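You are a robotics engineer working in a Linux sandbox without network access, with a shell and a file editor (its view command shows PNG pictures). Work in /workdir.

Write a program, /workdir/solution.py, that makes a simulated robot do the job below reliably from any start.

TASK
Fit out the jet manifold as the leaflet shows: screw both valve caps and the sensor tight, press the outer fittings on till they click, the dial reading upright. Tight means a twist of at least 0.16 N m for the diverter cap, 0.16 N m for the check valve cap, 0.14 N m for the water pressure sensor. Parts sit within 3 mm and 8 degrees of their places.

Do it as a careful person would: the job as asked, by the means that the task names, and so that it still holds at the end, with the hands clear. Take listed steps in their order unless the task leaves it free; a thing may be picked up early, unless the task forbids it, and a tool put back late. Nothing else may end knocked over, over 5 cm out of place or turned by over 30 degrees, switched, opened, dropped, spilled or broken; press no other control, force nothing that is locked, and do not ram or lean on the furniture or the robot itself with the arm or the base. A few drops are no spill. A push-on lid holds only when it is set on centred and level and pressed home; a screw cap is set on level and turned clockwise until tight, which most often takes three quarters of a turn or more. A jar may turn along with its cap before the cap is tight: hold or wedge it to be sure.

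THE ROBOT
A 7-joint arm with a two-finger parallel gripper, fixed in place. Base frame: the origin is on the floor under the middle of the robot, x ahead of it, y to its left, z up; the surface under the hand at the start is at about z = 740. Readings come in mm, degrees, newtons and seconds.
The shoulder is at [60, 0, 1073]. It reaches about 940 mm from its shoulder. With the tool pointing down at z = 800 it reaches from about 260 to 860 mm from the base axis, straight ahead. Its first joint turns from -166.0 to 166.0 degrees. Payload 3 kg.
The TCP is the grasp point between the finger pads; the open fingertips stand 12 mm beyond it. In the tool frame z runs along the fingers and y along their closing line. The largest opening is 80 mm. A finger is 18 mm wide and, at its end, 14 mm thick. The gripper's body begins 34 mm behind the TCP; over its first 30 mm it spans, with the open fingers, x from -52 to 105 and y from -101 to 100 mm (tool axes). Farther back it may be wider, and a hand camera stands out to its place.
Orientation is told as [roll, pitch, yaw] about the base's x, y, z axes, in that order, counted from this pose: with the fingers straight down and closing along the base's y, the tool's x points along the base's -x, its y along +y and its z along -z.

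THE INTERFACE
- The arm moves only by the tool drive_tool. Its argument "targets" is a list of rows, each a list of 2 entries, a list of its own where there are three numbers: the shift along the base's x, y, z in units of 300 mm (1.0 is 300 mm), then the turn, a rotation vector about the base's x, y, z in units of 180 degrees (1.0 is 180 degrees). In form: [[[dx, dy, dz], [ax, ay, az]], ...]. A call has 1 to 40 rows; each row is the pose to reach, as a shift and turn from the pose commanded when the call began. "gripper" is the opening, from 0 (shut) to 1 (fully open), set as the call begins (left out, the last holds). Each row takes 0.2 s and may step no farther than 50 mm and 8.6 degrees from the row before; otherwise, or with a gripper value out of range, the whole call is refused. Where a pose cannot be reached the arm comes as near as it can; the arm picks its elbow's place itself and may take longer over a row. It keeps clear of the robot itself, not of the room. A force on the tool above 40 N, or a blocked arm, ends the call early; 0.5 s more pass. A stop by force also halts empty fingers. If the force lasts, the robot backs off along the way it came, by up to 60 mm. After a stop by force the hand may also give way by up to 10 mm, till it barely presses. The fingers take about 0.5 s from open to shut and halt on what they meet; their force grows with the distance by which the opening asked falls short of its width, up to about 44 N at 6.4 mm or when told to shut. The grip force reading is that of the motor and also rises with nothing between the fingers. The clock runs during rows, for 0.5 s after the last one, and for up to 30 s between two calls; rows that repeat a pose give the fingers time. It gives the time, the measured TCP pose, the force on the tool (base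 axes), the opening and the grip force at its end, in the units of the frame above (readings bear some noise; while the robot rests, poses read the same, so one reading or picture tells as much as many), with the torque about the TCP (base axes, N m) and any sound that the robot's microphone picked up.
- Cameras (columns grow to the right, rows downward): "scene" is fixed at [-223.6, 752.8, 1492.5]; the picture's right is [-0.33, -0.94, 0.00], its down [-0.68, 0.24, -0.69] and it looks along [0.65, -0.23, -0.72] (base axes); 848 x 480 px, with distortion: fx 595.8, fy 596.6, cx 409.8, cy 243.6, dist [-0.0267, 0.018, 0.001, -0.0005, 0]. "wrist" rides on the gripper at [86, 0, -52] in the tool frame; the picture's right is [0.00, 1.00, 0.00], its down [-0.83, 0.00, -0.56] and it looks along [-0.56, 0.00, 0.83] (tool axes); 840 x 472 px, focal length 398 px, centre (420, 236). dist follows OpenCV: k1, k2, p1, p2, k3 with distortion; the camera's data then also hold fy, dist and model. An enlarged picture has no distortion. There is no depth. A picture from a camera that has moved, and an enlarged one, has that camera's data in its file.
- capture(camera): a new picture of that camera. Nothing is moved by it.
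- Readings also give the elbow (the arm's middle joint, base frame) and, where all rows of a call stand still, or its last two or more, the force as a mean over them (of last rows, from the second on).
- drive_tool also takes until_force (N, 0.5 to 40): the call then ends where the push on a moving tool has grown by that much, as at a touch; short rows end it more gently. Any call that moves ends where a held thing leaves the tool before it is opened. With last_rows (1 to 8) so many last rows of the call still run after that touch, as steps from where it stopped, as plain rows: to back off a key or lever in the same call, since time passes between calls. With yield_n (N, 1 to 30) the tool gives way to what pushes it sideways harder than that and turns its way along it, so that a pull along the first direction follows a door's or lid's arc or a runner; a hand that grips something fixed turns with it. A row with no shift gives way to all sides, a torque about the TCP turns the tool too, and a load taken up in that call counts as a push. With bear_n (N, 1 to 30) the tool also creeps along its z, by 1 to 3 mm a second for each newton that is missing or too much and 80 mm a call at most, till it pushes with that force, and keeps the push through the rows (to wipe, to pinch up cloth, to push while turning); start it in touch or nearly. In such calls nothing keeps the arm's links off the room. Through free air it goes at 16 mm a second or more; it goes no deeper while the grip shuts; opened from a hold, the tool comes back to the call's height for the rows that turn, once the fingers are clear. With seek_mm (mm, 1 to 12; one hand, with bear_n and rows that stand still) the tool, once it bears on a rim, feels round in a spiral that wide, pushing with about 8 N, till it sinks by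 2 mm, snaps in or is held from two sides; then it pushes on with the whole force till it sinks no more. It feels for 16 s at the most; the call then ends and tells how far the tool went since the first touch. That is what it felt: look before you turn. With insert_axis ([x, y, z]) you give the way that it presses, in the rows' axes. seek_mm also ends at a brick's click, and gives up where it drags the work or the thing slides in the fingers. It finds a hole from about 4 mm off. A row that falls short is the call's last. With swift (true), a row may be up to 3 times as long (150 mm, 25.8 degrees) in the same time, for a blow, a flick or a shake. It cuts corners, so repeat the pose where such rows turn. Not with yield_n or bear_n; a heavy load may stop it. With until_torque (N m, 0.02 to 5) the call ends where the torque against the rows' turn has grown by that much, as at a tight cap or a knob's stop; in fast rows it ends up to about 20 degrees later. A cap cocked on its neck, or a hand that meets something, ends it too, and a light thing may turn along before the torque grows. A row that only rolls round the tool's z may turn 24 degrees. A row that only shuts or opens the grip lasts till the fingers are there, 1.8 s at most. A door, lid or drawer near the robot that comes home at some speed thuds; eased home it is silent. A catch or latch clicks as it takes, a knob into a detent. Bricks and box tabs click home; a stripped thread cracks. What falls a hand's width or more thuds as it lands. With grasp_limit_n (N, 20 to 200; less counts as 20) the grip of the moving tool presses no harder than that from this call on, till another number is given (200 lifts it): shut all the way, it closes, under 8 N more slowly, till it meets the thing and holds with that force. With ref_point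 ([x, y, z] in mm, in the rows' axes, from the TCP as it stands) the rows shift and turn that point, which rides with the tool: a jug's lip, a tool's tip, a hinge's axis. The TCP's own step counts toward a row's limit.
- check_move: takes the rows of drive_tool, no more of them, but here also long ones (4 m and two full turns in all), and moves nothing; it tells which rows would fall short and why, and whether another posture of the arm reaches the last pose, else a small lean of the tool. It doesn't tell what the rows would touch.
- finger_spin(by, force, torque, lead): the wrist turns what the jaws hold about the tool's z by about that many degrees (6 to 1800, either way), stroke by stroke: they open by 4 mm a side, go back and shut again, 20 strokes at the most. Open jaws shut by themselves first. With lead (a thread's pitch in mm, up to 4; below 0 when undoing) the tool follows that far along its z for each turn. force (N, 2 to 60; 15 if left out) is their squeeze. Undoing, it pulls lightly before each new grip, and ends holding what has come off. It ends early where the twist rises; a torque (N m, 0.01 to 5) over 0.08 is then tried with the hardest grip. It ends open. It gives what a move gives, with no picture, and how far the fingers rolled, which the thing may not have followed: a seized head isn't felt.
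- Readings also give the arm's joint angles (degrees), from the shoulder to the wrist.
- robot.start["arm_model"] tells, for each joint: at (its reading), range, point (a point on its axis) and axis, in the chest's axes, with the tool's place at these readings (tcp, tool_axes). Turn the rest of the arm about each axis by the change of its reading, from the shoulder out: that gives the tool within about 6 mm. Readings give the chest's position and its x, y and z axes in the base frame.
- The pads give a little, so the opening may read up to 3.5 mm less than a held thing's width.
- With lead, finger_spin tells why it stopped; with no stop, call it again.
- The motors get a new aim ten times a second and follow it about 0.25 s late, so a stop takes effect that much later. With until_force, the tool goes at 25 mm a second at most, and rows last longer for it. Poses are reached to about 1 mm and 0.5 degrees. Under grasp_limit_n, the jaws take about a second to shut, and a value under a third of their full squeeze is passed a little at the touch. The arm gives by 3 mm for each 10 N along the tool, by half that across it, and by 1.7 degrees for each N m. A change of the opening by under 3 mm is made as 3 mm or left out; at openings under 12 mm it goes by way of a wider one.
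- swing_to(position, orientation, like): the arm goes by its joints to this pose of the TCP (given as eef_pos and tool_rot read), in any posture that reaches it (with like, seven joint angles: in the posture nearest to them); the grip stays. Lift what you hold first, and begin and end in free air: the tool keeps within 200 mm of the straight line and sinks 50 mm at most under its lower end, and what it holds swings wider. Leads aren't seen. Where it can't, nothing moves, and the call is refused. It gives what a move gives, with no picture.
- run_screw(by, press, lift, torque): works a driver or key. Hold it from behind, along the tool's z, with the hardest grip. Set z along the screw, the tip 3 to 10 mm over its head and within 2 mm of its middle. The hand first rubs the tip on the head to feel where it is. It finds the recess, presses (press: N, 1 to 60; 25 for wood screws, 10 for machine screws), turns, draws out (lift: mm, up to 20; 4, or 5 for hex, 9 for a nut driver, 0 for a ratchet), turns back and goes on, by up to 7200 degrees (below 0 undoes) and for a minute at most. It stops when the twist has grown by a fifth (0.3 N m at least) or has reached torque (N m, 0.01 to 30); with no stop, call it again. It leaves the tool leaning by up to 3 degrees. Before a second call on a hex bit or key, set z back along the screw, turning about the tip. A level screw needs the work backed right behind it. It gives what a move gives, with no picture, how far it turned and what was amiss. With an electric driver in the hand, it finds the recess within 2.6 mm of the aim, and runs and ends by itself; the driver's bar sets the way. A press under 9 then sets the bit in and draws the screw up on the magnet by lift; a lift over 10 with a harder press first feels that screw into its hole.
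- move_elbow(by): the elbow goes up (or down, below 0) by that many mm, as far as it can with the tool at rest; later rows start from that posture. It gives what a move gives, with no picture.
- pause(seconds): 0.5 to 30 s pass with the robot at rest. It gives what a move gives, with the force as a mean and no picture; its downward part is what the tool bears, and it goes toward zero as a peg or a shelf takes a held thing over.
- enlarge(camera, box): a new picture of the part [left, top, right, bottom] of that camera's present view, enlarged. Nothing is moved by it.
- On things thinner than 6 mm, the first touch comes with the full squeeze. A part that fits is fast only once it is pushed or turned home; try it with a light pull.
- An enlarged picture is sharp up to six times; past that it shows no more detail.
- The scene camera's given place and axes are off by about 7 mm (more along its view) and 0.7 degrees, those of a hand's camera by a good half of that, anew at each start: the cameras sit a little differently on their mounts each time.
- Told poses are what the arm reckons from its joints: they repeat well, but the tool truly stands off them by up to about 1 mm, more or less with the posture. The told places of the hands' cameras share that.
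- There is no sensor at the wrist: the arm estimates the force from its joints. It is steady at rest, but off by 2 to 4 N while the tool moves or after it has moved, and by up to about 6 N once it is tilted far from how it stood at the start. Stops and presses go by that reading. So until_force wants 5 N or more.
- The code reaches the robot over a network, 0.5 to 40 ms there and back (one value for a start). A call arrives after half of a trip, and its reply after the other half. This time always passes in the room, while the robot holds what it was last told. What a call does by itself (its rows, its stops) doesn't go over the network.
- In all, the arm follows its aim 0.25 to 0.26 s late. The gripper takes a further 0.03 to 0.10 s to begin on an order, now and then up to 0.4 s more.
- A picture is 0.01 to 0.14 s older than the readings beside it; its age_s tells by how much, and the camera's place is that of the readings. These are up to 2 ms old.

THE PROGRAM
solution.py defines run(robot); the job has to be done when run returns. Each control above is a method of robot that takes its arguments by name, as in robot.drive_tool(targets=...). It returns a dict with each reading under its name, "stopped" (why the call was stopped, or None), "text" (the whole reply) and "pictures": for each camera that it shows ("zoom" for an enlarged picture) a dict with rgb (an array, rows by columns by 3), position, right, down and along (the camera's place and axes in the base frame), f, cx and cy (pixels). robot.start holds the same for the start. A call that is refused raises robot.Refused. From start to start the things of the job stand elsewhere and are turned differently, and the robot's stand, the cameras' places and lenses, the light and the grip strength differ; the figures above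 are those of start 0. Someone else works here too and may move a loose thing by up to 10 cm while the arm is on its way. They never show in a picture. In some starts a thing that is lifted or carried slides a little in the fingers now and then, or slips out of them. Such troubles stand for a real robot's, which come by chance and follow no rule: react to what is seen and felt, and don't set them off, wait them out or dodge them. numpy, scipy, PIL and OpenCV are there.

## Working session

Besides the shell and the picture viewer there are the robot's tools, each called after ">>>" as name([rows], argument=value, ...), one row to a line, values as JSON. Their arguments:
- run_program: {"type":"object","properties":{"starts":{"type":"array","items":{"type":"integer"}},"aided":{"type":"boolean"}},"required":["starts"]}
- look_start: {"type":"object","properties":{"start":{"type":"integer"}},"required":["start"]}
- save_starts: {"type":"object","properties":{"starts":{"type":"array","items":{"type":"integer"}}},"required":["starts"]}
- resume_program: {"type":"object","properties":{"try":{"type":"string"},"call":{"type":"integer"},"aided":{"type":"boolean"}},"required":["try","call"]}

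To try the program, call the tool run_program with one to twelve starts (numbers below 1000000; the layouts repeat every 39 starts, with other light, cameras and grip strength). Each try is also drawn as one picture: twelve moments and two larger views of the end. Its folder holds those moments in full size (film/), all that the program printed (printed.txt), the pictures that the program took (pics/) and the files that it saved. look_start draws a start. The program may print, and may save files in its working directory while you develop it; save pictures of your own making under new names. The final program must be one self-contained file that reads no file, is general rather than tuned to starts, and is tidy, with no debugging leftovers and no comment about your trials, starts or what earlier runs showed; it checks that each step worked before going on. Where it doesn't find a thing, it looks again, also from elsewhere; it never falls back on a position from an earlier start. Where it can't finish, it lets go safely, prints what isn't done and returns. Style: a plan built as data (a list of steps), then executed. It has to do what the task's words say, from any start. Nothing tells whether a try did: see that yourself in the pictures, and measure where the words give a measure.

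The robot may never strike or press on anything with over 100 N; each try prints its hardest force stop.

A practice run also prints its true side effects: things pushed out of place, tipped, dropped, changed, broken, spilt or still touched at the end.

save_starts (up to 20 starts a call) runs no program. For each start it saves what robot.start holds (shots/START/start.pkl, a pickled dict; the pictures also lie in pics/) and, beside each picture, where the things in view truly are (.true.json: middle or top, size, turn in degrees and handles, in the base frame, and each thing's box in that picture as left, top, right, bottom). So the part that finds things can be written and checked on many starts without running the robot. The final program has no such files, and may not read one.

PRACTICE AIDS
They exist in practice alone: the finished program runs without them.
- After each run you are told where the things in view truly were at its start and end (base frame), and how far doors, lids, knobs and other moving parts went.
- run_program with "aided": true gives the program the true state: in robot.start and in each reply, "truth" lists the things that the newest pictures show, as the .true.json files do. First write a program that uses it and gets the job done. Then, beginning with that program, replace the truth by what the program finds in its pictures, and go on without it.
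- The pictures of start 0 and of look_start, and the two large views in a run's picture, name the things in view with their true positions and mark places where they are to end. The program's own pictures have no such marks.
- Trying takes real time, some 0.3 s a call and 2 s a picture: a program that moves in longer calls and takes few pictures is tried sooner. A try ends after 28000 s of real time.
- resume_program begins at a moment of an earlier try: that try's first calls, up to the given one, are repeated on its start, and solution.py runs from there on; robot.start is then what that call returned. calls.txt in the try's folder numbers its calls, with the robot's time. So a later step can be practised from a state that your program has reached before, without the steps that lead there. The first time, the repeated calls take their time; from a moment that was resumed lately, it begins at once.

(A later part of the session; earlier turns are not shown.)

>>> run_program(starts=[19,20,21,24,25,26,33,34], aided=true)

```text
start 19: the program ran to its end; ended at 1467 s after 839 calls; force stops 0; side effects: none; picture: runs/023_start19/film.png
truly, at the start (base frame, mm): diverter gate middle [707.0, 176.0, 778.0], turned 119.0 degrees; stem gland middle [764.0, 68.0, 751.0], turned 144.0 degrees; check valve poppet middle [578.0, -48.0, 763.0], turned -42.0 degrees; coil spring middle [462.0, 208.0, 759.0], turned -159.0 degrees; diverter cap middle [563.0, -239.0, 748.0], turned 22.0 degrees; valve handwheel middle [720.0, 253.0, 752.0], turned 58.0 degrees; check valve cap middle [569.0, 120.0, 755.0], turned 26.0 degrees; hose barb middle [836.0, 225.0, 751.0], turned -26.0 degrees; hose barb middle [564.0, 14.0, 751.0], turned 52.0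 degrees; hose barb middle [477.0, -162.0, 751.0], turned -33.0 degrees; blanking stopper middle [590.0, 239.0, 752.0], turned -143.0 degrees; pressure gauge middle [757.0, -1.0, 760.0], turned 172.0 degrees; water pressure sensor middle [789.0, -184.0, 755.0], turned 82.0 degrees; drain cap middle [626.0, -165.0, 750.0], turned 7.0 degrees; small capacitor middle [545.0, -347.0, 772.0], turned -90.0 degrees; capacitor boot middle [535.0, -410.0, 751.0], turned -90.0 degrees
truly, at the end (base frame, mm): stem gland middle [665.0, 86.0, 811.0], turned 54.0 degrees; diverter cap middle [665.0, 86.0, 808.0], turned 84.0 degrees; valve handwheel middle [666.0, 86.0, 836.0], turned 135.0 degrees; check valve cap middle [665.0, 22.0, 815.0], turned 104.0 degrees; hose barb middle [665.0, -124.0, 824.0], turned -151.0 degrees; hose barb middle [665.0, -22.0, 824.0], turned 153.0 degrees; hose barb middle [665.0, -56.0, 824.0], turned -148.0 degrees; blanking stopper middle [665.0, -90.0, 816.0], turned -149.0 degrees; pressure gauge middle [717.0, -39.0, 806.0], turned -87.0 degrees; water pressure sensor middle [615.0, -73.0, 811.0], turned -148.0 degrees; drain cap middle [615.0, -124.0, 796.0], turned -50.0 degrees; gauge stand middle [787.0, -72.0, 748.0], turned -90.0 degrees; manifold leaflet middle [941.0, -71.0, 873.0], turned -91.0 degrees
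truly, parts that move: bench grinder wheels turns from 0 (shut) to 180 (open) degrees: 0 at the start, 0 to 0 on the way, 0 at the end
coil spring: dropped on purpose
blanking stopper: the blanking stopper is not where it was
drain cap: dropped on purpose
drain cap: found no way to take the drain cap
fitted 14 cpu 164

start 20: the program ran to its end; ended at 1405 s after 820 calls; force stops 0; side effects: jm spring on the floor; picture: runs/023_start20/film.png
truly, at the start (base frame, mm): diverter gate middle [666.0, 247.0, 778.0], turned 40.0 degrees; stem gland middle [518.0, 19.0, 751.0], turned 140.0 degrees; check valve poppet middle [536.0, 249.0, 763.0], turned -149.0 degrees; coil spring middle [589.0, 251.0, 759.0], turned 46.0 degrees; diverter cap middle [634.0, -268.0, 748.0], turned 71.0 degrees; valve handwheel middle [767.0, 266.0, 752.0], turned -101.0 degrees; check valve cap middle [520.0, 152.0, 755.0], turned 55.0 degrees; hose barb middle [788.0, -141.0, 751.0], turned 43.0 degrees; hose barb middle [714.0, -156.0, 751.0], turned 178.0 degrees; hose barb middle [413.0, -170.0, 751.0], turned 49.0 degrees; blanking stopper middle [762.0, 136.0, 752.0], turned -55.0 degrees; pressure gauge middle [638.0, -180.0, 760.0], turned -8.0 degrees; water pressure sensor middle [746.0, -46.0, 763.0], turned 27.0 degrees; drain cap middle [798.0, 73.0, 750.0], turned -93.0 degrees; gauge stand middle [787.0, -22.0, 748.0], turned -90.0 degrees; small capacitor middle [545.0, -297.0, 772.0], turned -90.0 degrees
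truly, at the end (base frame, mm): stem gland middle [666.0, 136.0, 811.0], turned -80.0 degrees; check valve poppet middle [665.0, 71.0, 801.0], turned -58.0 degrees; diverter cap middle [665.0, 136.0, 808.0], turned 163.0 degrees; valve handwheel middle [666.0, 136.0, 836.0], turned -89.0 degrees; check valve cap middle [454.0, 186.0, 755.0], turned 55.0 degrees; hose barb middle [788.0, -141.0, 751.0], turned 43.0 degrees; hose barb middle [714.0, -156.0, 751.0], turned 178.0 degrees; hose barb middle [413.0, -170.0, 751.0], turned 49.0 degrees; blanking stopper middle [474.0, 34.0, 752.0], turned 135.0 degrees; water pressure sensor middle [498.0, -90.0, 755.0], turned -39.0 degrees; drain cap middle [525.0, -194.0, 750.0], turned -94.0 degrees; gauge stand middle [787.0, -22.0, 748.0], turned -90.0 degrees; manifold leaflet middle [934.0, 80.0, 873.0], turned -89.0 degrees; small capacitor middle [545.0, -297.0, 772.0], turned -90.0 degrees
truly, parts that move: bench grinder wheels turns from 0 (shut) to 180 (open) degrees: 0 at the start, 0 to 0 on the way, 0 at the end
diverter gate: dropped on purpose
stem gland: dropped on purpose
coil spring: dropped on purpose
coil spring: the fingers missed the coil spring
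coil spring: the fingers missed the coil spring
coil spring: the fingers missed the coil spring
coil spring: found no way to take the coil spring
coil spring: found no way to take the coil spring
coil spring: found no way to take the coil spring
coil spring: found no way to take the coil spring
coil spring: found no way to take the coil spring
gave up on the coil spring; not done: coil spring, check valve cap, hose barb, hose barb, blanking stopper, hose barb, pressure gauge, water pressure sensor, drain cap
fitted 5 cpu 321

start 21: the program ran to its end; ended at 1893 s after 1088 calls; force stops 0; side effects: none; picture: runs/023_start21/film.png
truly, at the start (base frame, mm): diverter gate middle [356.0, 158.0, 778.0], turned -115.0 degrees; stem gland middle [788.0, 95.0, 751.0], turned -136.0 degrees; check valve poppet middle [389.0, 48.0, 763.0], turned -22.0 degrees; coil spring middle [787.0, 158.0, 759.0], turned 19.0 degrees; diverter cap middle [658.0, -202.0, 748.0], turned -104.0 degrees; valve handwheel middle [792.0, 220.0, 752.0], turned -19.0 degrees; check valve cap middle [469.0, 69.0, 755.0], turned 75.0 degrees; hose barb middle [532.0, -156.0, 751.0], turned 96.0 degrees; hose barb middle [865.0, -155.0, 751.0], turned 93.0 degrees; hose barb middle [557.0, -14.0, 751.0], turned 158.0 degrees; blanking stopper middle [439.0, -12.0, 752.0], turned 18.0 degrees; pressure gauge middle [786.0, -141.0, 760.0], turned -72.0 degrees; water pressure sensor middle [564.0, -107.0, 755.0], turned -131.0 degrees; drain cap middle [644.0, -271.0, 750.0], turned 40.0 degrees; small capacitor middle [545.0, -297.0, 772.0], turned -90.0 degrees; capacitor boot middle [535.0, -360.0, 751.0], turned -90.0 degrees
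truly, at the end (base frame, mm): stem gland middle [665.0, 137.0, 811.0], turned -77.0 degrees; diverter cap middle [665.0, 136.0, 808.0], turned -86.0 degrees; valve handwheel middle [666.0, 136.0, 836.0], turned 180.0 degrees; check valve cap middle [665.0, 72.0, 815.0], turned 87.0 degrees; hose barb middle [665.0, -6.0, 824.0], turned -152.0 degrees; hose barb middle [665.0, -74.0, 824.0], turned 149.0 degrees; hose barb middle [665.0, 28.0, 824.0], turned -150.0 degrees; blanking stopper middle [665.0, -40.0, 816.0], turned -149.0 degrees; pressure gauge middle [717.0, 11.0, 806.0], turned -90.0 degrees; water pressure sensor middle [615.0, -23.0, 811.0], turned 148.0 degrees; drain cap middle [615.0, -74.0, 796.0], turned 101.0 degrees; gauge stand middle [787.0, -22.0, 748.0], turned -90.0 degrees; small capacitor middle [545.0, -297.0, 772.0], turned -90.0 degrees; capacitor boot middle [535.0, -360.0, 751.0], turned -90.0 degrees; water slinger middle [535.0, -422.0, 745.0], turned -90.0 degrees; manifold leaflet middle [948.0, 102.0, 873.0], turned -91.0 degrees
stem gland: dropped on purpose
stem gland: the stem gland did not go in
valve handwheel: dropped on purpose
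valve handwheel: the valve handwheel is not where it was
check valve cap: dropped on purpose
hose barb: the arm fell short
hose barb: the arm fell short
hose barb: the arm fell short
pressure gauge: dropped on purpose
fitted 14 cpu 285

start 24: the program ran to its end; ended at 1008 s after 608 calls; force stops 1, the hardest at 40 N; side effects: none; picture: runs/023_start24/film.png
truly, at the start (base frame, mm): diverter gate middle [739.0, 309.0, 778.0], turned -177.0 degrees; stem gland middle [539.0, 233.0, 751.0], turned -75.0 degrees; check valve poppet middle [441.0, 95.0, 763.0], turned 121.0 degrees; coil spring middle [425.0, 214.0, 759.0], turned 136.0 degrees; diverter cap middle [565.0, -109.0, 748.0], turned -100.0 degrees; valve handwheel middle [808.0, 325.0, 752.0], turned -166.0 degrees; check valve cap middle [545.0, 302.0, 755.0], turned 173.0 degrees; hose barb middle [416.0, -174.0, 751.0], turned -1.0 degrees; hose barb middle [348.0, 233.0, 751.0], turned -50.0 degrees; hose barb middle [524.0, 112.0, 751.0], turned 129.0 degrees; blanking stopper middle [750.0, 120.0, 752.0], turned -7.0 degrees; pressure gauge middle [612.0, -207.0, 760.0], turned -154.0 degrees; water pressure sensor middle [761.0, 231.0, 755.0], turned 56.0 degrees; drain cap middle [801.0, 130.0, 750.0], turned 153.0 degrees
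truly, at the end (base frame, mm): diverter gate middle [664.0, 186.0, 798.0], turned -92.0 degrees; stem gland middle [572.0, 176.0, 751.0], turned -100.0 degrees; check valve poppet middle [441.0, 95.0, 763.0], turned 121.0 degrees; coil spring middle [425.0, 214.0, 759.0], turned 136.0 degrees; diverter cap middle [565.0, -109.0, 748.0], turned -100.0 degrees; valve handwheel middle [482.0, -6.0, 752.0], turned -178.0 degrees; check valve cap middle [545.0, 302.0, 755.0], turned 173.0 degrees; hose barb middle [416.0, -174.0, 751.0], turned -1.0 degrees; hose barb middle [348.0, 233.0, 751.0], turned -50.0 degrees; hose barb middle [524.0, 112.0, 751.0], turned 129.0 degrees; blanking stopper middle [464.0, -92.0, 752.0], turned 36.0 degrees; pressure gauge middle [612.0, -207.0, 760.0], turned -154.0 degrees; water pressure sensor middle [761.0, 231.0, 755.0], turned 56.0 degrees; drain cap middle [801.0, 130.0, 750.0], turned 153.0 degrees; gauge stand middle [787.0, 28.0, 748.0], turned -90.0 degrees; manifold leaflet middle [944.0, 118.0, 873.0], turned -90.0 degrees
truly, parts that move: bench grinder wheels turns from 0 (shut) to 180 (open) degrees: 0 at the start, 0 to 0 on the way, 0 at the end
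diverter gate: the force on the tool passed its limit at 40 N (the readings are from after the stop); the commanded pose is now the measured one
stem gland: dropped on purpose
stem gland: the stem gland is not to be seen
stem gland: the stem gland is not to be seen
stem gland: the stem gland is not to be seen
stem gland: the stem gland is not to be seen
stem gland: the stem gland is not to be seen
stem gland: the stem gland is not to be seen
stem gland: the stem gland is not to be seen
stem gland: the stem gland is not to be seen
gave up on the stem gland; not done: stem gland, diverter cap, valve handwheel, check valve poppet, coil spring, check valve cap, hose barb, hose barb, blanking stopper, hose barb, pressure gauge, water pressure sensor, drain cap
fitted 1 cpu 297

start 25: the program ran to its end; ended at 1777 s after 1001 calls; force stops 0; side effects: none; picture: runs/023_start25/film.png
truly, at the start (base frame, mm): diverter gate middle [472.0, -30.0, 778.0], turned -147.0 degrees; stem gland middle [799.0, 168.0, 751.0], turned -177.0 degrees; check valve poppet middle [429.0, 234.0, 763.0], turned 54.0 degrees; coil spring middle [566.0, 137.0, 759.0], turned -17.0 degrees; diverter cap middle [751.0, -144.0, 748.0], turned -4.0 degrees; valve handwheel middle [640.0, 221.0, 752.0], turned -116.0 degrees; check valve cap middle [555.0, 226.0, 755.0], turned 145.0 degrees; hose barb middle [583.0, -30.0, 752.0], turned 7.0 degrees; hose barb middle [797.0, 79.0, 751.0], turned -162.0 degrees; hose barb middle [486.0, -162.0, 751.0], turned -145.0 degrees; blanking stopper middle [664.0, -117.0, 752.0], turned -140.0 degrees; pressure gauge middle [583.0, -86.0, 760.0], turned -86.0 degrees; water pressure sensor middle [534.0, 67.0, 755.0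], turned -174.0 degrees; drain cap middle [768.0, -236.0, 750.0], turned -74.0 degrees; bench grinder switch middle [673.0, 630.0, 928.0], turned to -7.0 degrees (shut -7.0, open 7.0); bench grinder wheels middle [748.0, 630.0, 1025.0], turned to 0.0 degrees (shut 0.0, open 180.0)
truly, at the end (base frame, mm): stem gland middle [665.0, 136.0, 811.0], turned -146.0 degrees; diverter cap middle [665.0, 136.0, 808.0], turned 14.0 degrees; valve handwheel middle [666.0, 136.0, 836.0], turned 135.0 degrees; check valve cap middle [665.0, 72.0, 815.0], turned 100.0 degrees; hose barb middle [665.0, -74.0, 824.0], turned 90.0 degrees; hose barb middle [665.0, 28.0, 824.0], turned -148.0 degrees; hose barb middle [665.0, -6.0, 824.0], turned -148.0 degrees; blanking stopper middle [665.0, -40.0, 816.0], turned 29.0 degrees; pressure gauge middle [717.0, 11.0, 806.0], turned -91.0 degrees; water pressure sensor middle [615.0, -23.0, 811.0], turned -32.0 degrees; drain cap middle [615.0, -74.0, 796.0], turned 45.0 degrees; gauge stand middle [787.0, -22.0, 748.0], turned -90.0 degrees; small capacitor middle [545.0, -297.0, 772.0], turned -90.0 degrees; capacitor boot middle [535.0, -360.0, 751.0], turned -90.0 degrees; manifold leaflet middle [944.0, 68.0, 873.0], turned -90.0 degrees
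truly, parts that move: bench grinder switch turns from -7 (shut) to 7 (open) degrees: -7 at the start, -7 to -7 on the way, -7 at the end; bench grinder wheels turns from 0 (shut) to 180 (open) degrees: 0 at the start, 0 to 0 on the way, 0 at the end
diverter gate: the fingers missed the hose barb
diverter gate: the fingers missed the blanking stopper
diverter gate: dropped on purpose
coil spring: dropped on purpose
check valve cap: dropped on purpose
blanking stopper: dropped on purpose
fitted 14 cpu 282

start 26: the program ran to its end; ended at 1645 s after 1051 calls; force stops 0; side effects: jm gauge on the floor; picture: runs/023_start26/film.png
truly, at the start (base frame, mm): diverter gate middle [192.0, 464.0, 778.0], turned -124.0 degrees; stem gland middle [460.0, 708.0, 751.0], turned 13.0 degrees; check valve poppet middle [367.0, 660.0, 763.0], turned 41.0 degrees; coil spring middle [457.0, 356.0, 759.0], turned 145.0 degrees; diverter cap middle [629.0, 396.0, 748.0], turned 115.0 degrees; valve handwheel middle [415.0, 785.0, 752.0], turned -169.0 degrees; check valve cap middle [272.0, 628.0, 755.0], turned -36.0 degrees; hose barb middle [351.0, 301.0, 751.0], turned 172.0 degrees; hose barb middle [422.0, 332.0, 751.0], turned -135.0 degrees; hose barb middle [393.0, 220.0, 751.0], turned -100.0 degrees; blanking stopper middle [278.0, 481.0, 752.0], turned 55.0 degrees; pressure gauge middle [544.0, 657.0, 760.0], turned 146.0 degrees; water pressure sensor middle [483.0, 378.0, 755.0], turned -165.0 degrees; drain cap middle [678.0, 458.0, 750.0], turned 64.0 degrees
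truly, at the end (base frame, mm): stem gland middle [409.0, 602.0, 811.0], turned -130.0 degrees; diverter cap middle [409.0, 602.0, 808.0], turned 43.0 degrees; valve handwheel middle [409.0, 602.0, 836.0], turned -90.0 degrees; check valve cap middle [455.0, 556.0, 815.0], turned -111.0 degrees; hose barb middle [486.0, 525.0, 824.0], turned -106.0 degrees; hose barb middle [510.0, 501.0, 824.0], turned -107.0 degrees; hose barb middle [558.0, 453.0, 824.0], turned -105.0 degrees; blanking stopper middle [534.0, 477.0, 816.0], turned -45.0 degrees; water pressure sensor middle [483.0, 378.0, 755.0], turned -165.0 degrees; drain cap middle [678.0, 458.0, 750.0], turned 64.0 degrees; gauge stand middle [607.0, 576.0, 748.0], turned -45.0 degrees; small capacitor middle [631.0, 211.0, 772.0], turned -45.0 degrees; manifold leaflet middle [716.0, 693.0, 873.0], turned -45.0 degrees
truly, parts that move: bench grinder wheels turns from 0 (shut) to 180 (open) degrees: 0 at the start, 0 to 0 on the way, 0 at the end
valve handwheel: the arm fell short
check valve cap: dropped on purpose
blanking stopper: dropped on purpose
pressure gauge: dropped on purpose
pressure gauge: the pressure gauge is not to be seen
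pressure gauge: the pressure gauge is not to be seen
pressure gauge: the pressure gauge is not to be seen
pressure gauge: the pressure gauge is not to be seen
pressure gauge: the pressure gauge is not to be seen
pressure gauge: the pressure gauge is not to be seen
pressure gauge: the pressure gauge is not to be seen
pressure gauge: the pressure gauge is not to be seen
gave up on the pressure gauge; not done: pressure gauge, water pressure sensor, drain cap
fitted 11 cpu 223

start 33: the program ran to its end; ended at 1780 s after 1027 calls; force stops 0; side effects: none; picture: runs/023_start33/film.png
truly, at the start (base frame, mm): diverter gate middle [728.0, 248.0, 778.0], turned -172.0 degrees; stem gland middle [556.0, 49.0, 751.0], turned 83.0 degrees; check valve poppet middle [548.0, 142.0, 763.0], turned -117.0 degrees; coil spring middle [611.0, 177.0, 759.0], turned 98.0 degrees; diverter cap middle [791.0, -314.0, 748.0], turned -3.0 degrees; valve handwheel middle [669.0, 201.0, 752.0], turned -178.0 degrees; check valve cap middle [436.0, 44.0, 755.0], turned -56.0 degrees; hose barb middle [634.0, -163.0, 751.0], turned -109.0 degrees; hose barb middle [578.0, -124.0, 751.0], turned -171.0 degrees; hose barb middle [510.0, -37.0, 751.0], turned 10.0 degrees; blanking stopper middle [542.0, -219.0, 752.0], turned 99.0 degrees; pressure gauge middle [798.0, 38.0, 760.0], turned -61.0 degrees; water pressure sensor middle [507.0, -110.0, 755.0], turned -97.0 degrees; drain cap middle [716.0, -261.0, 750.0], turned 53.0 degrees; bench grinder switch middle [673.0, 580.0, 928.0], turned to -7.0 degrees (shut -7.0, open 7.0); bench grinder wheels middle [748.0, 580.0, 1025.0], turned to 0.0 degrees (shut 0.0, open 180.0)
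truly, at the end (base frame, mm): diverter cap middle [665.0, 86.0, 808.0], turned -45.0 degrees; check valve cap middle [665.0, 22.0, 815.0], turned -144.0 degrees; hose barb middle [665.0, -22.0, 824.0], turned -149.0 degrees; hose barb middle [665.0, -56.0, 824.0], turned -150.0 degrees; hose barb middle [665.0, -124.0, 824.0], turned -149.0 degrees; blanking stopper middle [665.0, -90.0, 816.0], turned -158.0 degrees; pressure gauge middle [717.0, -39.0, 806.0], turned -88.0 degrees; water pressure sensor middle [615.0, -73.0, 811.0], turned -158.0 degrees; drain cap middle [615.0, -124.0, 796.0], turned 83.0 degrees; gauge stand middle [787.0, -72.0, 748.0], turned -90.0 degrees; small capacitor middle [545.0, -347.0, 772.0], turned -90.0 degrees; manifold leaflet middle [944.0, 18.0, 873.0], turned -90.0 degrees
truly, parts that move: bench grinder switch turns from -7 (shut) to 7 (open) degrees: -7 at the start, -7 to -7 on the way, -7 at the end; bench grinder wheels turns from 0 (shut) to 180 (open) degrees: 0 at the start, 0 to 0 on the way, 0 at the end
diverter gate: dropped on purpose
stem gland: dropped on purpose
stem gland: the stem gland is not where it was
coil spring: the coil spring is not where it was
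coil spring: dropped on purpose
check valve cap: the held thing left the tool; the commanded pose is now the measured one
pressure gauge: dropped on purpose
drain cap: dropped on purpose
fitted 14 cpu 225

start 34: the program ran to its end; ended at 1006 s after 593 calls; force stops 0; side effects: none; picture: runs/023_start34/film.png
truly, at the start (base frame, mm): diverter gate middle [377.0, 125.0, 778.0], turned 141.0 degrees; stem gland middle [662.0, 186.0, 751.0], turned -96.0 degrees; check valve poppet middle [498.0, 177.0, 763.0], turned 81.0 degrees; coil spring middle [587.0, 218.0, 759.0], turned -98.0 degrees; diverter cap middle [528.0, -40.0, 748.0], turned -165.0 degrees; valve handwheel middle [783.0, 158.0, 752.0], turned 68.0 degrees; check valve cap middle [567.0, 85.0, 755.0], turned -23.0 degrees; hose barb middle [523.0, -150.0, 751.0], turned -4.0 degrees; hose barb middle [717.0, -335.0, 751.0], turned -150.0 degrees; hose barb middle [733.0, -169.0, 751.0], turned -124.0 degrees; blanking stopper middle [452.0, -140.0, 752.0], turned 122.0 degrees; pressure gauge middle [798.0, 54.0, 760.0], turned -58.0 degrees; water pressure sensor middle [793.0, -259.0, 755.0], turned 174.0 degrees; drain cap middle [459.0, 108.0, 750.0], turned 3.0 degrees; small capacitor middle [545.0, -347.0, 772.0], turned -90.0 degrees; capacitor boot middle [535.0, -410.0, 751.0], turned -90.0 degrees
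truly, at the end (base frame, mm): diverter gate middle [665.0, 85.0, 798.0], turned -87.0 degrees; stem gland middle [593.0, 255.0, 751.0], turned 170.0 degrees; check valve poppet middle [471.0, 235.0, 750.0], turned -97.0 degrees; coil spring middle [585.0, 217.0, 759.0], turned -94.0 degrees; diverter cap middle [528.0, -40.0, 748.0], turned -165.0 degrees; check valve cap middle [569.0, 83.0, 755.0], turned -23.0 degrees; hose barb middle [460.0, -209.0, 751.0], turned 11.0 degrees; hose barb middle [391.0, -261.0, 751.0], turned 3.0 degrees; hose barb middle [733.0, -169.0, 751.0], turned -124.0 degrees; blanking stopper middle [452.0, -140.0, 752.0], turned 122.0 degrees; drain cap middle [459.0, 108.0, 750.0], turned 3.0 degrees; bench grinder switch middle [673.0, 580.0, 928.0], turned to -7.0 degrees (shut -7.0, open 7.0); bench grinder wheels middle [748.0, 580.0, 1025.0], turned to 0.0 degrees (shut 0.0, open 180.0); gauge stand middle [787.0, -72.0, 748.0], turned -90.0 degrees; manifold leaflet middle [944.0, 18.0, 873.0], turned -89.0 degrees
truly, parts that move: bench grinder switch turns from -7 (shut) to 7 (open) degrees: -7 at the start, -7 to -7 on the way, -7 at the end; bench grinder wheels turns from 0 (shut) to 180 (open) degrees: 0 at the start, 0 to 0 on the way, 0 at the end
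diverter gate: dropped on purpose
stem gland: dropped on purpose
stem gland: found no way to take the stem gland
stem gland: the fingers missed the stem gland
stem gland: stopped in row 7: the force on the tool changed by as much as was asked; the commanded pose now lies on the row's line, as far along as the tool got
stem gland: stopped in row 7: the force on the tool changed by as much as was asked; the commanded pose now lies on the row's line, as far along as the tool got
stem gland: stopped in row 6: the force on the tool changed by as much as was asked; the commanded pose now lies on the row's line, as far along as the tool got
stem gland: stopped in row 8: the force on the tool changed by as much as was asked; the commanded pose now lies on the row's line, as far along as the tool got
stem gland: stopped in row 7: the force on the tool changed by as much as was asked; the commanded pose now lies on the row's line, as far along as the tool got
stem gland: stopped in row 6: the force on the tool changed by as much as was asked; the commanded pose now lies on the row's line, as far along as the tool got
gave up on the stem gland; not done: stem gland, diverter cap, valve handwheel, check valve poppet, coil spring, check valve cap, hose barb, hose barb, blanking stopper, hose barb, pressure gauge, water pressure sensor, drain cap
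fitted 1 cpu 276
```

```bash
cd /workdir; for s in 19 20 21 24 25 26 33 34; do echo == $s; grep -E "MISHAP|DROP|stock|  !|short|unclear" runs/023_start$s/log.txt | grep -v -E "sank and|on purpose|not to be seen|stock 1[34]$| thud None" | sed -E 's/^([0-9]+) [0-9]+s (p[0-9]+) /\1 \2 /; s/stopped in row.*/stopped/' | cut -c1-190 | head -18; done
```

```text
== 19
235 p39 DROP coil spring [ 10. -59. 150.]
276 p49 stock 14 spring(38.7 -54.7 18.3)err(-1.2 -1.4 0.1) tilt 90/90
465 p74 MISHAP the blanking stopper is not where it was
519 p90 stock 14 spring(64.0 0.0 63.0)err(-0.4 -1.3 0.0) tilt 180/0 TILT
720 p114 DROP drain cap [224. -48. 150.]
762 p124 stock 14 spring(64.0 0.0 63.0)err(-0.4 -1.3 -0.1) tilt 180/0 TILT in cap(316.9 -51.9 9.5)err(-0.5 -0.3 -0.6) tilt 90/90
767 p125 MISHAP found no way to take the drain cap
== 20
67 p16 DROP diverter gate [-60.   1. 153.]
139 p31 DROP stem gland [ 21. -26. 150.]
329 p60 DROP coil spring [-55. -51. 150.]
372 p70 stock 14 spring(-183.7 -53.3 19.0)err(-1.9 8.7 8.7) tilt 89/0 OFF TILT
381 p72 MISHAP the fingers missed the coil spring
410 p80 stock 14 spring(-183.8 -54.7 19.0)err(-3.3 8.6 8.4) tilt 89/0 OFF TILT
420 p82 MISHAP the fingers missed the coil spring
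476 p98 stock 14 spring(-182.8 -52.9 19.0)err(0.3 9.6 9.0) tilt 89/0 OFF TILT
486 p100 MISHAP the fingers missed the coil spring
542 p116 stock 14 spring(-33.5 -12.0 27.0)err(149.3 -78.1 768.6) tilt 90/0 OFF TILT
580 p122 MISHAP found no way to take the coil spring
634 p138 stock 14 spring(-33.5 -12.1 27.0)err(147.9 -76.8 769.0) tilt 90/0 OFF TILT
634 p138 MISHAP found no way to take the coil spring
688 p154 stock 14 spring(-36.7 -12.7 27.0)err(158.4 33.2 770.2) tilt 90/0 OFF TILT
688 p154 MISHAP found no way to take the coil spring
742 p170 stock 14 spring(-41.8 180.2 10.3)err(247.1 -270.0 758.8) tilt 90/90 OFF
762 p173 MISHAP found no way to take the coil spring
816 p189 stock 14 spring(82.1 -9.1 18.3)err(145.4 -67.2 759.9) tilt 90/90 OFF
== 21
90 p20 DROP stem gland [ 16.  50. 150.]
161 p35 MISHAP the stem gland did not go in
292 p55 DROP valve handwheel [-42.  63. 150.]
333 p65 stock 14 dwheel(6.0 122.2 8.8)err(0.2 -1.0 -0.3) tilt 180/180
413 p78 MISHAP the valve handwheel is not where it was
529 p100 DROP check valve cap [ 65. -34. 150.]
571 p110 stock 14 ve cap(59.4 -176.3 15.0)err(-1.3 -0.7 -0.8) tilt 180/180
720 p126 short [ 5.5 -3.3 -3.5] 7.307 [154.   8. 143.] [-21.  63.  11.  58.  30. 114.  40.] [ 0. -0.  1.]
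720 p126 MISHAP the arm fell short
726 p126 short [ 5.  -2.7 -3.6] 6.726 [164.   2. 200.] [-22.  57.  11.  60.  31. 118.  43.] [-1. -2. -0.]
726 p126 MISHAP the arm fell short
732 p126 short [ 5.5 -2.5 -4.1] 7.3 [174.  -4. 240.] [-23.  54.  10.  59.  31. 122.  46.] [ 0. -1.  1.]
732 p126 MISHAP the arm fell short
851 p152   ! refused swing_to it found no way there; nothing moved [-48.   6.   5. 146.  63.  52.  36.] [ -30.   27.   13.  117.   68.   49. -132.]
883 p156 DROP pressure gauge [212.  93. 150.]
== 24
87 p19 unclear [[-123.0, 74.0, 350.0], [0.0, 0.0, 153.0]] [[24.0, 40.0, -0.0, 57.0, -0.0, 83.0, -46.0], [17.0, 27.0, -0.0, 108.0, -0.0, 44.0, 37.0]]
89 p19   ! swing_to None the force on the tool passed its limit at 40 N (the readings are from after the stop); the commanded pose is now the measured one
89 p19 MISHAP the force on the tool passed its limit at 40 N (the readings are from after the stop); the commanded pose is now the measured one
167 p35 DROP stem gland [-17. -45. 150.]
== 25
42 p13 MISHAP the fingers missed the hose barb
131 p31 MISHAP the fingers missed the blanking stopper
194 p44 DROP diverter gate [ 79. -92. 154.]
235 p54 stock 14 r gate(41.0 -245.7 20.6)err(-0.5 0.4 0.8) tilt 90/89
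409 p76 DROP coil spring [ 36. -41. 150.]
508 p95 DROP check valve cap [ 26. -26. 150.]
549 p105 stock 14 ve cap(138.7 -251.0 15.0)err(0.2 0.1 0.2) tilt 180/180
561 p107   ! refused swing_to it found no way there; nothing moved [  -1.    8.    1.  143.   -0.   58. -180.] [ 26.  18.  -6. 140. -59.  68. -23.]
721 p125 DROP blanking stopper [140. -37. 150.]
841 p146   ! refused swing_to it found no way there; nothing moved [-11.  -0.   8. 149.  60.  55.  40.] [ -28.   24.   11.  118.   67.   51. -129.]
== 26
177 p29 short [ 0.2 -2.3 -6.8] 7.192 [ -0.   0. 151.] [ 56.  38.   4.  92.  -3.  50. -28.] [-0. -0. -1.]
177 p29 MISHAP the arm fell short
270 p48 DROP check valve cap [-35. -44. 150.]
312 p58 stock 14 ve cap(-42.2 -126.6 15.0)err(0.1 -0.9 0.1) tilt 180/180
467 p76 DROP blanking stopper [ 87. -96. 150.]
597 p98   ! refused swing_to it found no way there; nothing moved [  52.   59.    3.   62.   -3.   46. -181.] [50. 66.  1. 39.  1. 87.  7.]
600 p98 DROP pressure gauge [101.  81. 150.]
== 33
88 p19 DROP diverter gate [-89.  35. 153.]
165 p35 DROP stem gland [ 23. -68. 150.]
216 p47 MISHAP the stem gland is not where it was
392 p74 MISHAP the coil spring is not where it was
435 p84 DROP coil spring [ 16. -22. 150.]
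477 p94 stock 14 spring(25.8 -123.8 10.3)err(0.2 0.3 -0.1) tilt 90/90
532 p103   ! swing_to None the held thing left the tool; the commanded pose is now the measured one
532 p103 MISHAP the held thing left the tool; the commanded pose is now the measured one
561 p111 stock 14 spring(64.0 0.0 63.0)err(-0.9 0.6 -0.7) tilt 180/0 TILT
769 p136 DROP pressure gauge [ 97.  82. 150.]
812 p146 stock 14 spring(64.0 0.0 63.0)err(-0.9 0.6 -0.7) tilt 180/0 TILT
934 p160 DROP drain cap [280.   2. 150.]
975 p170 stock 14 spring(64.0 0.0 63.0)err(-0.9 0.6 -0.7) tilt 180/0 TILT
== 34
68 p16 DROP diverter gate [ -16. -112.  156.]
110 p26 stock 14 r gate(-87.0 -171.2 20.6)err(-0.0 -0.5 0.8) tilt 90/89 poppet(-148.7 -189.2 12.1)err(-1.9 -0.5 -0.2) tilt 102/103
171 p35 DROP stem gland [-58.  -2. 150.]
212 p45 stock 14  gland(-169.7 -18.9 6.9)err(1.8 -10.0 -2.7) tilt 133/0 OFF TILT poppet(-148.6 -189.8 12.4)err(-2.6 -0.2 -0.1) tilt 102/102
217 p46 MISHAP found no way to take the stem gland
228 p48 MISHAP the fingers missed the stem gland
283 p64 stock 14  gland(-164.6 -62.5 6.9)err(3.4 -5.9 0.2) tilt 180/0 OFF TILT poppet(-148.8 -189.5 12.0)err(-2.2 -0.5 0.0) tilt 102/103
289 p65 short [ 3.7  0.5 13.4] 13.876 [-164.  -64.   23.] [  9.  36.  14. 119.  24.  21. -92.] [ 1. -2.  3.]
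289 p65 MISHAP stopped
342 p81 stock 14  gland(-165.3 -62.7 6.9)err(4.1 -6.6 0.2) tilt 180/0 OFF TILT poppet(-148.8 -189.6 12.1)err(-2.3 -0.5 0.1) tilt 102/103
348 p82 short [ 3.3  0.6 13.4] 13.806 [-165.  -64.   23.] [  9.  36.  14. 119.  24.  21. -92.] [ 0. -1.  5.]
348 p82 MISHAP stopped
401 p98 stock 14  gland(-164.9 -63.2 6.9)err(2.7 -5.2 0.1) tilt 179/0 OFF TILT poppet(-148.8 -189.9 12.2)err(-2.6 -0.4 0.2) tilt 102/103
411 p100 short [ 5.3 -1.5 14.2] 15.238 [-166.  -61.   23.] [ -1.  38.  25. 124.  28.   7. -80.] [ 2. -2.  3.]
411 p100 MISHAP stopped
464 p116 stock 14  gland(-166.7 -60.9 6.9)err(1.9 -5.0 0.1) tilt 180/0 OFF TILT poppet(-148.9 -189.5 12.2)err(-2.2 -0.5 0.2) tilt 102/103
470 p117 short [ 2.2  1.  12.9] 13.122 [-165.  -62.   23.] [ 15.  36.   9. 118.  16.  23. -82.] [ 2. -1.  3.]
470 p117 MISHAP stopped
```

```bash
cd /workdir; ls; wc -l src/*.py dev/*.py; cat tmp/mk.sh
```

```text
dev
pics
runs
shots
solution.py
src
src_021
start0
tmp
    96 src/a_head.py
   188 src/b_things.py
   156 src/c_body.py
   126 src/d_picture.py
   155 src/e_planner.py
   129 src/f_locate.py
   123 src/g_arm.py
    58 src/h_eyes.py
   301 src/i_find.py
   129 src/j_scene.py
   383 src/k_fitter.py
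    39 dev/base0.py
    17 dev/drop.py
    31 dev/e1.py
    42 dev/e2.py
    19 dev/e3.py
    15 dev/e4.py
    36 dev/exp_arm.py
    46 dev/exp_m.py
    12 dev/head0.py
    47 dev/kin.py
    47 dev/log.py
    22 dev/s1.py
  2217 total
#!/bin/bash
cd /workdir; for f in src/[a-x]_*.py "$@"; do cat $f; echo; echo; done > solution.py; python3 -c "import ast;ast.parse(open('solution.py').read())"
```

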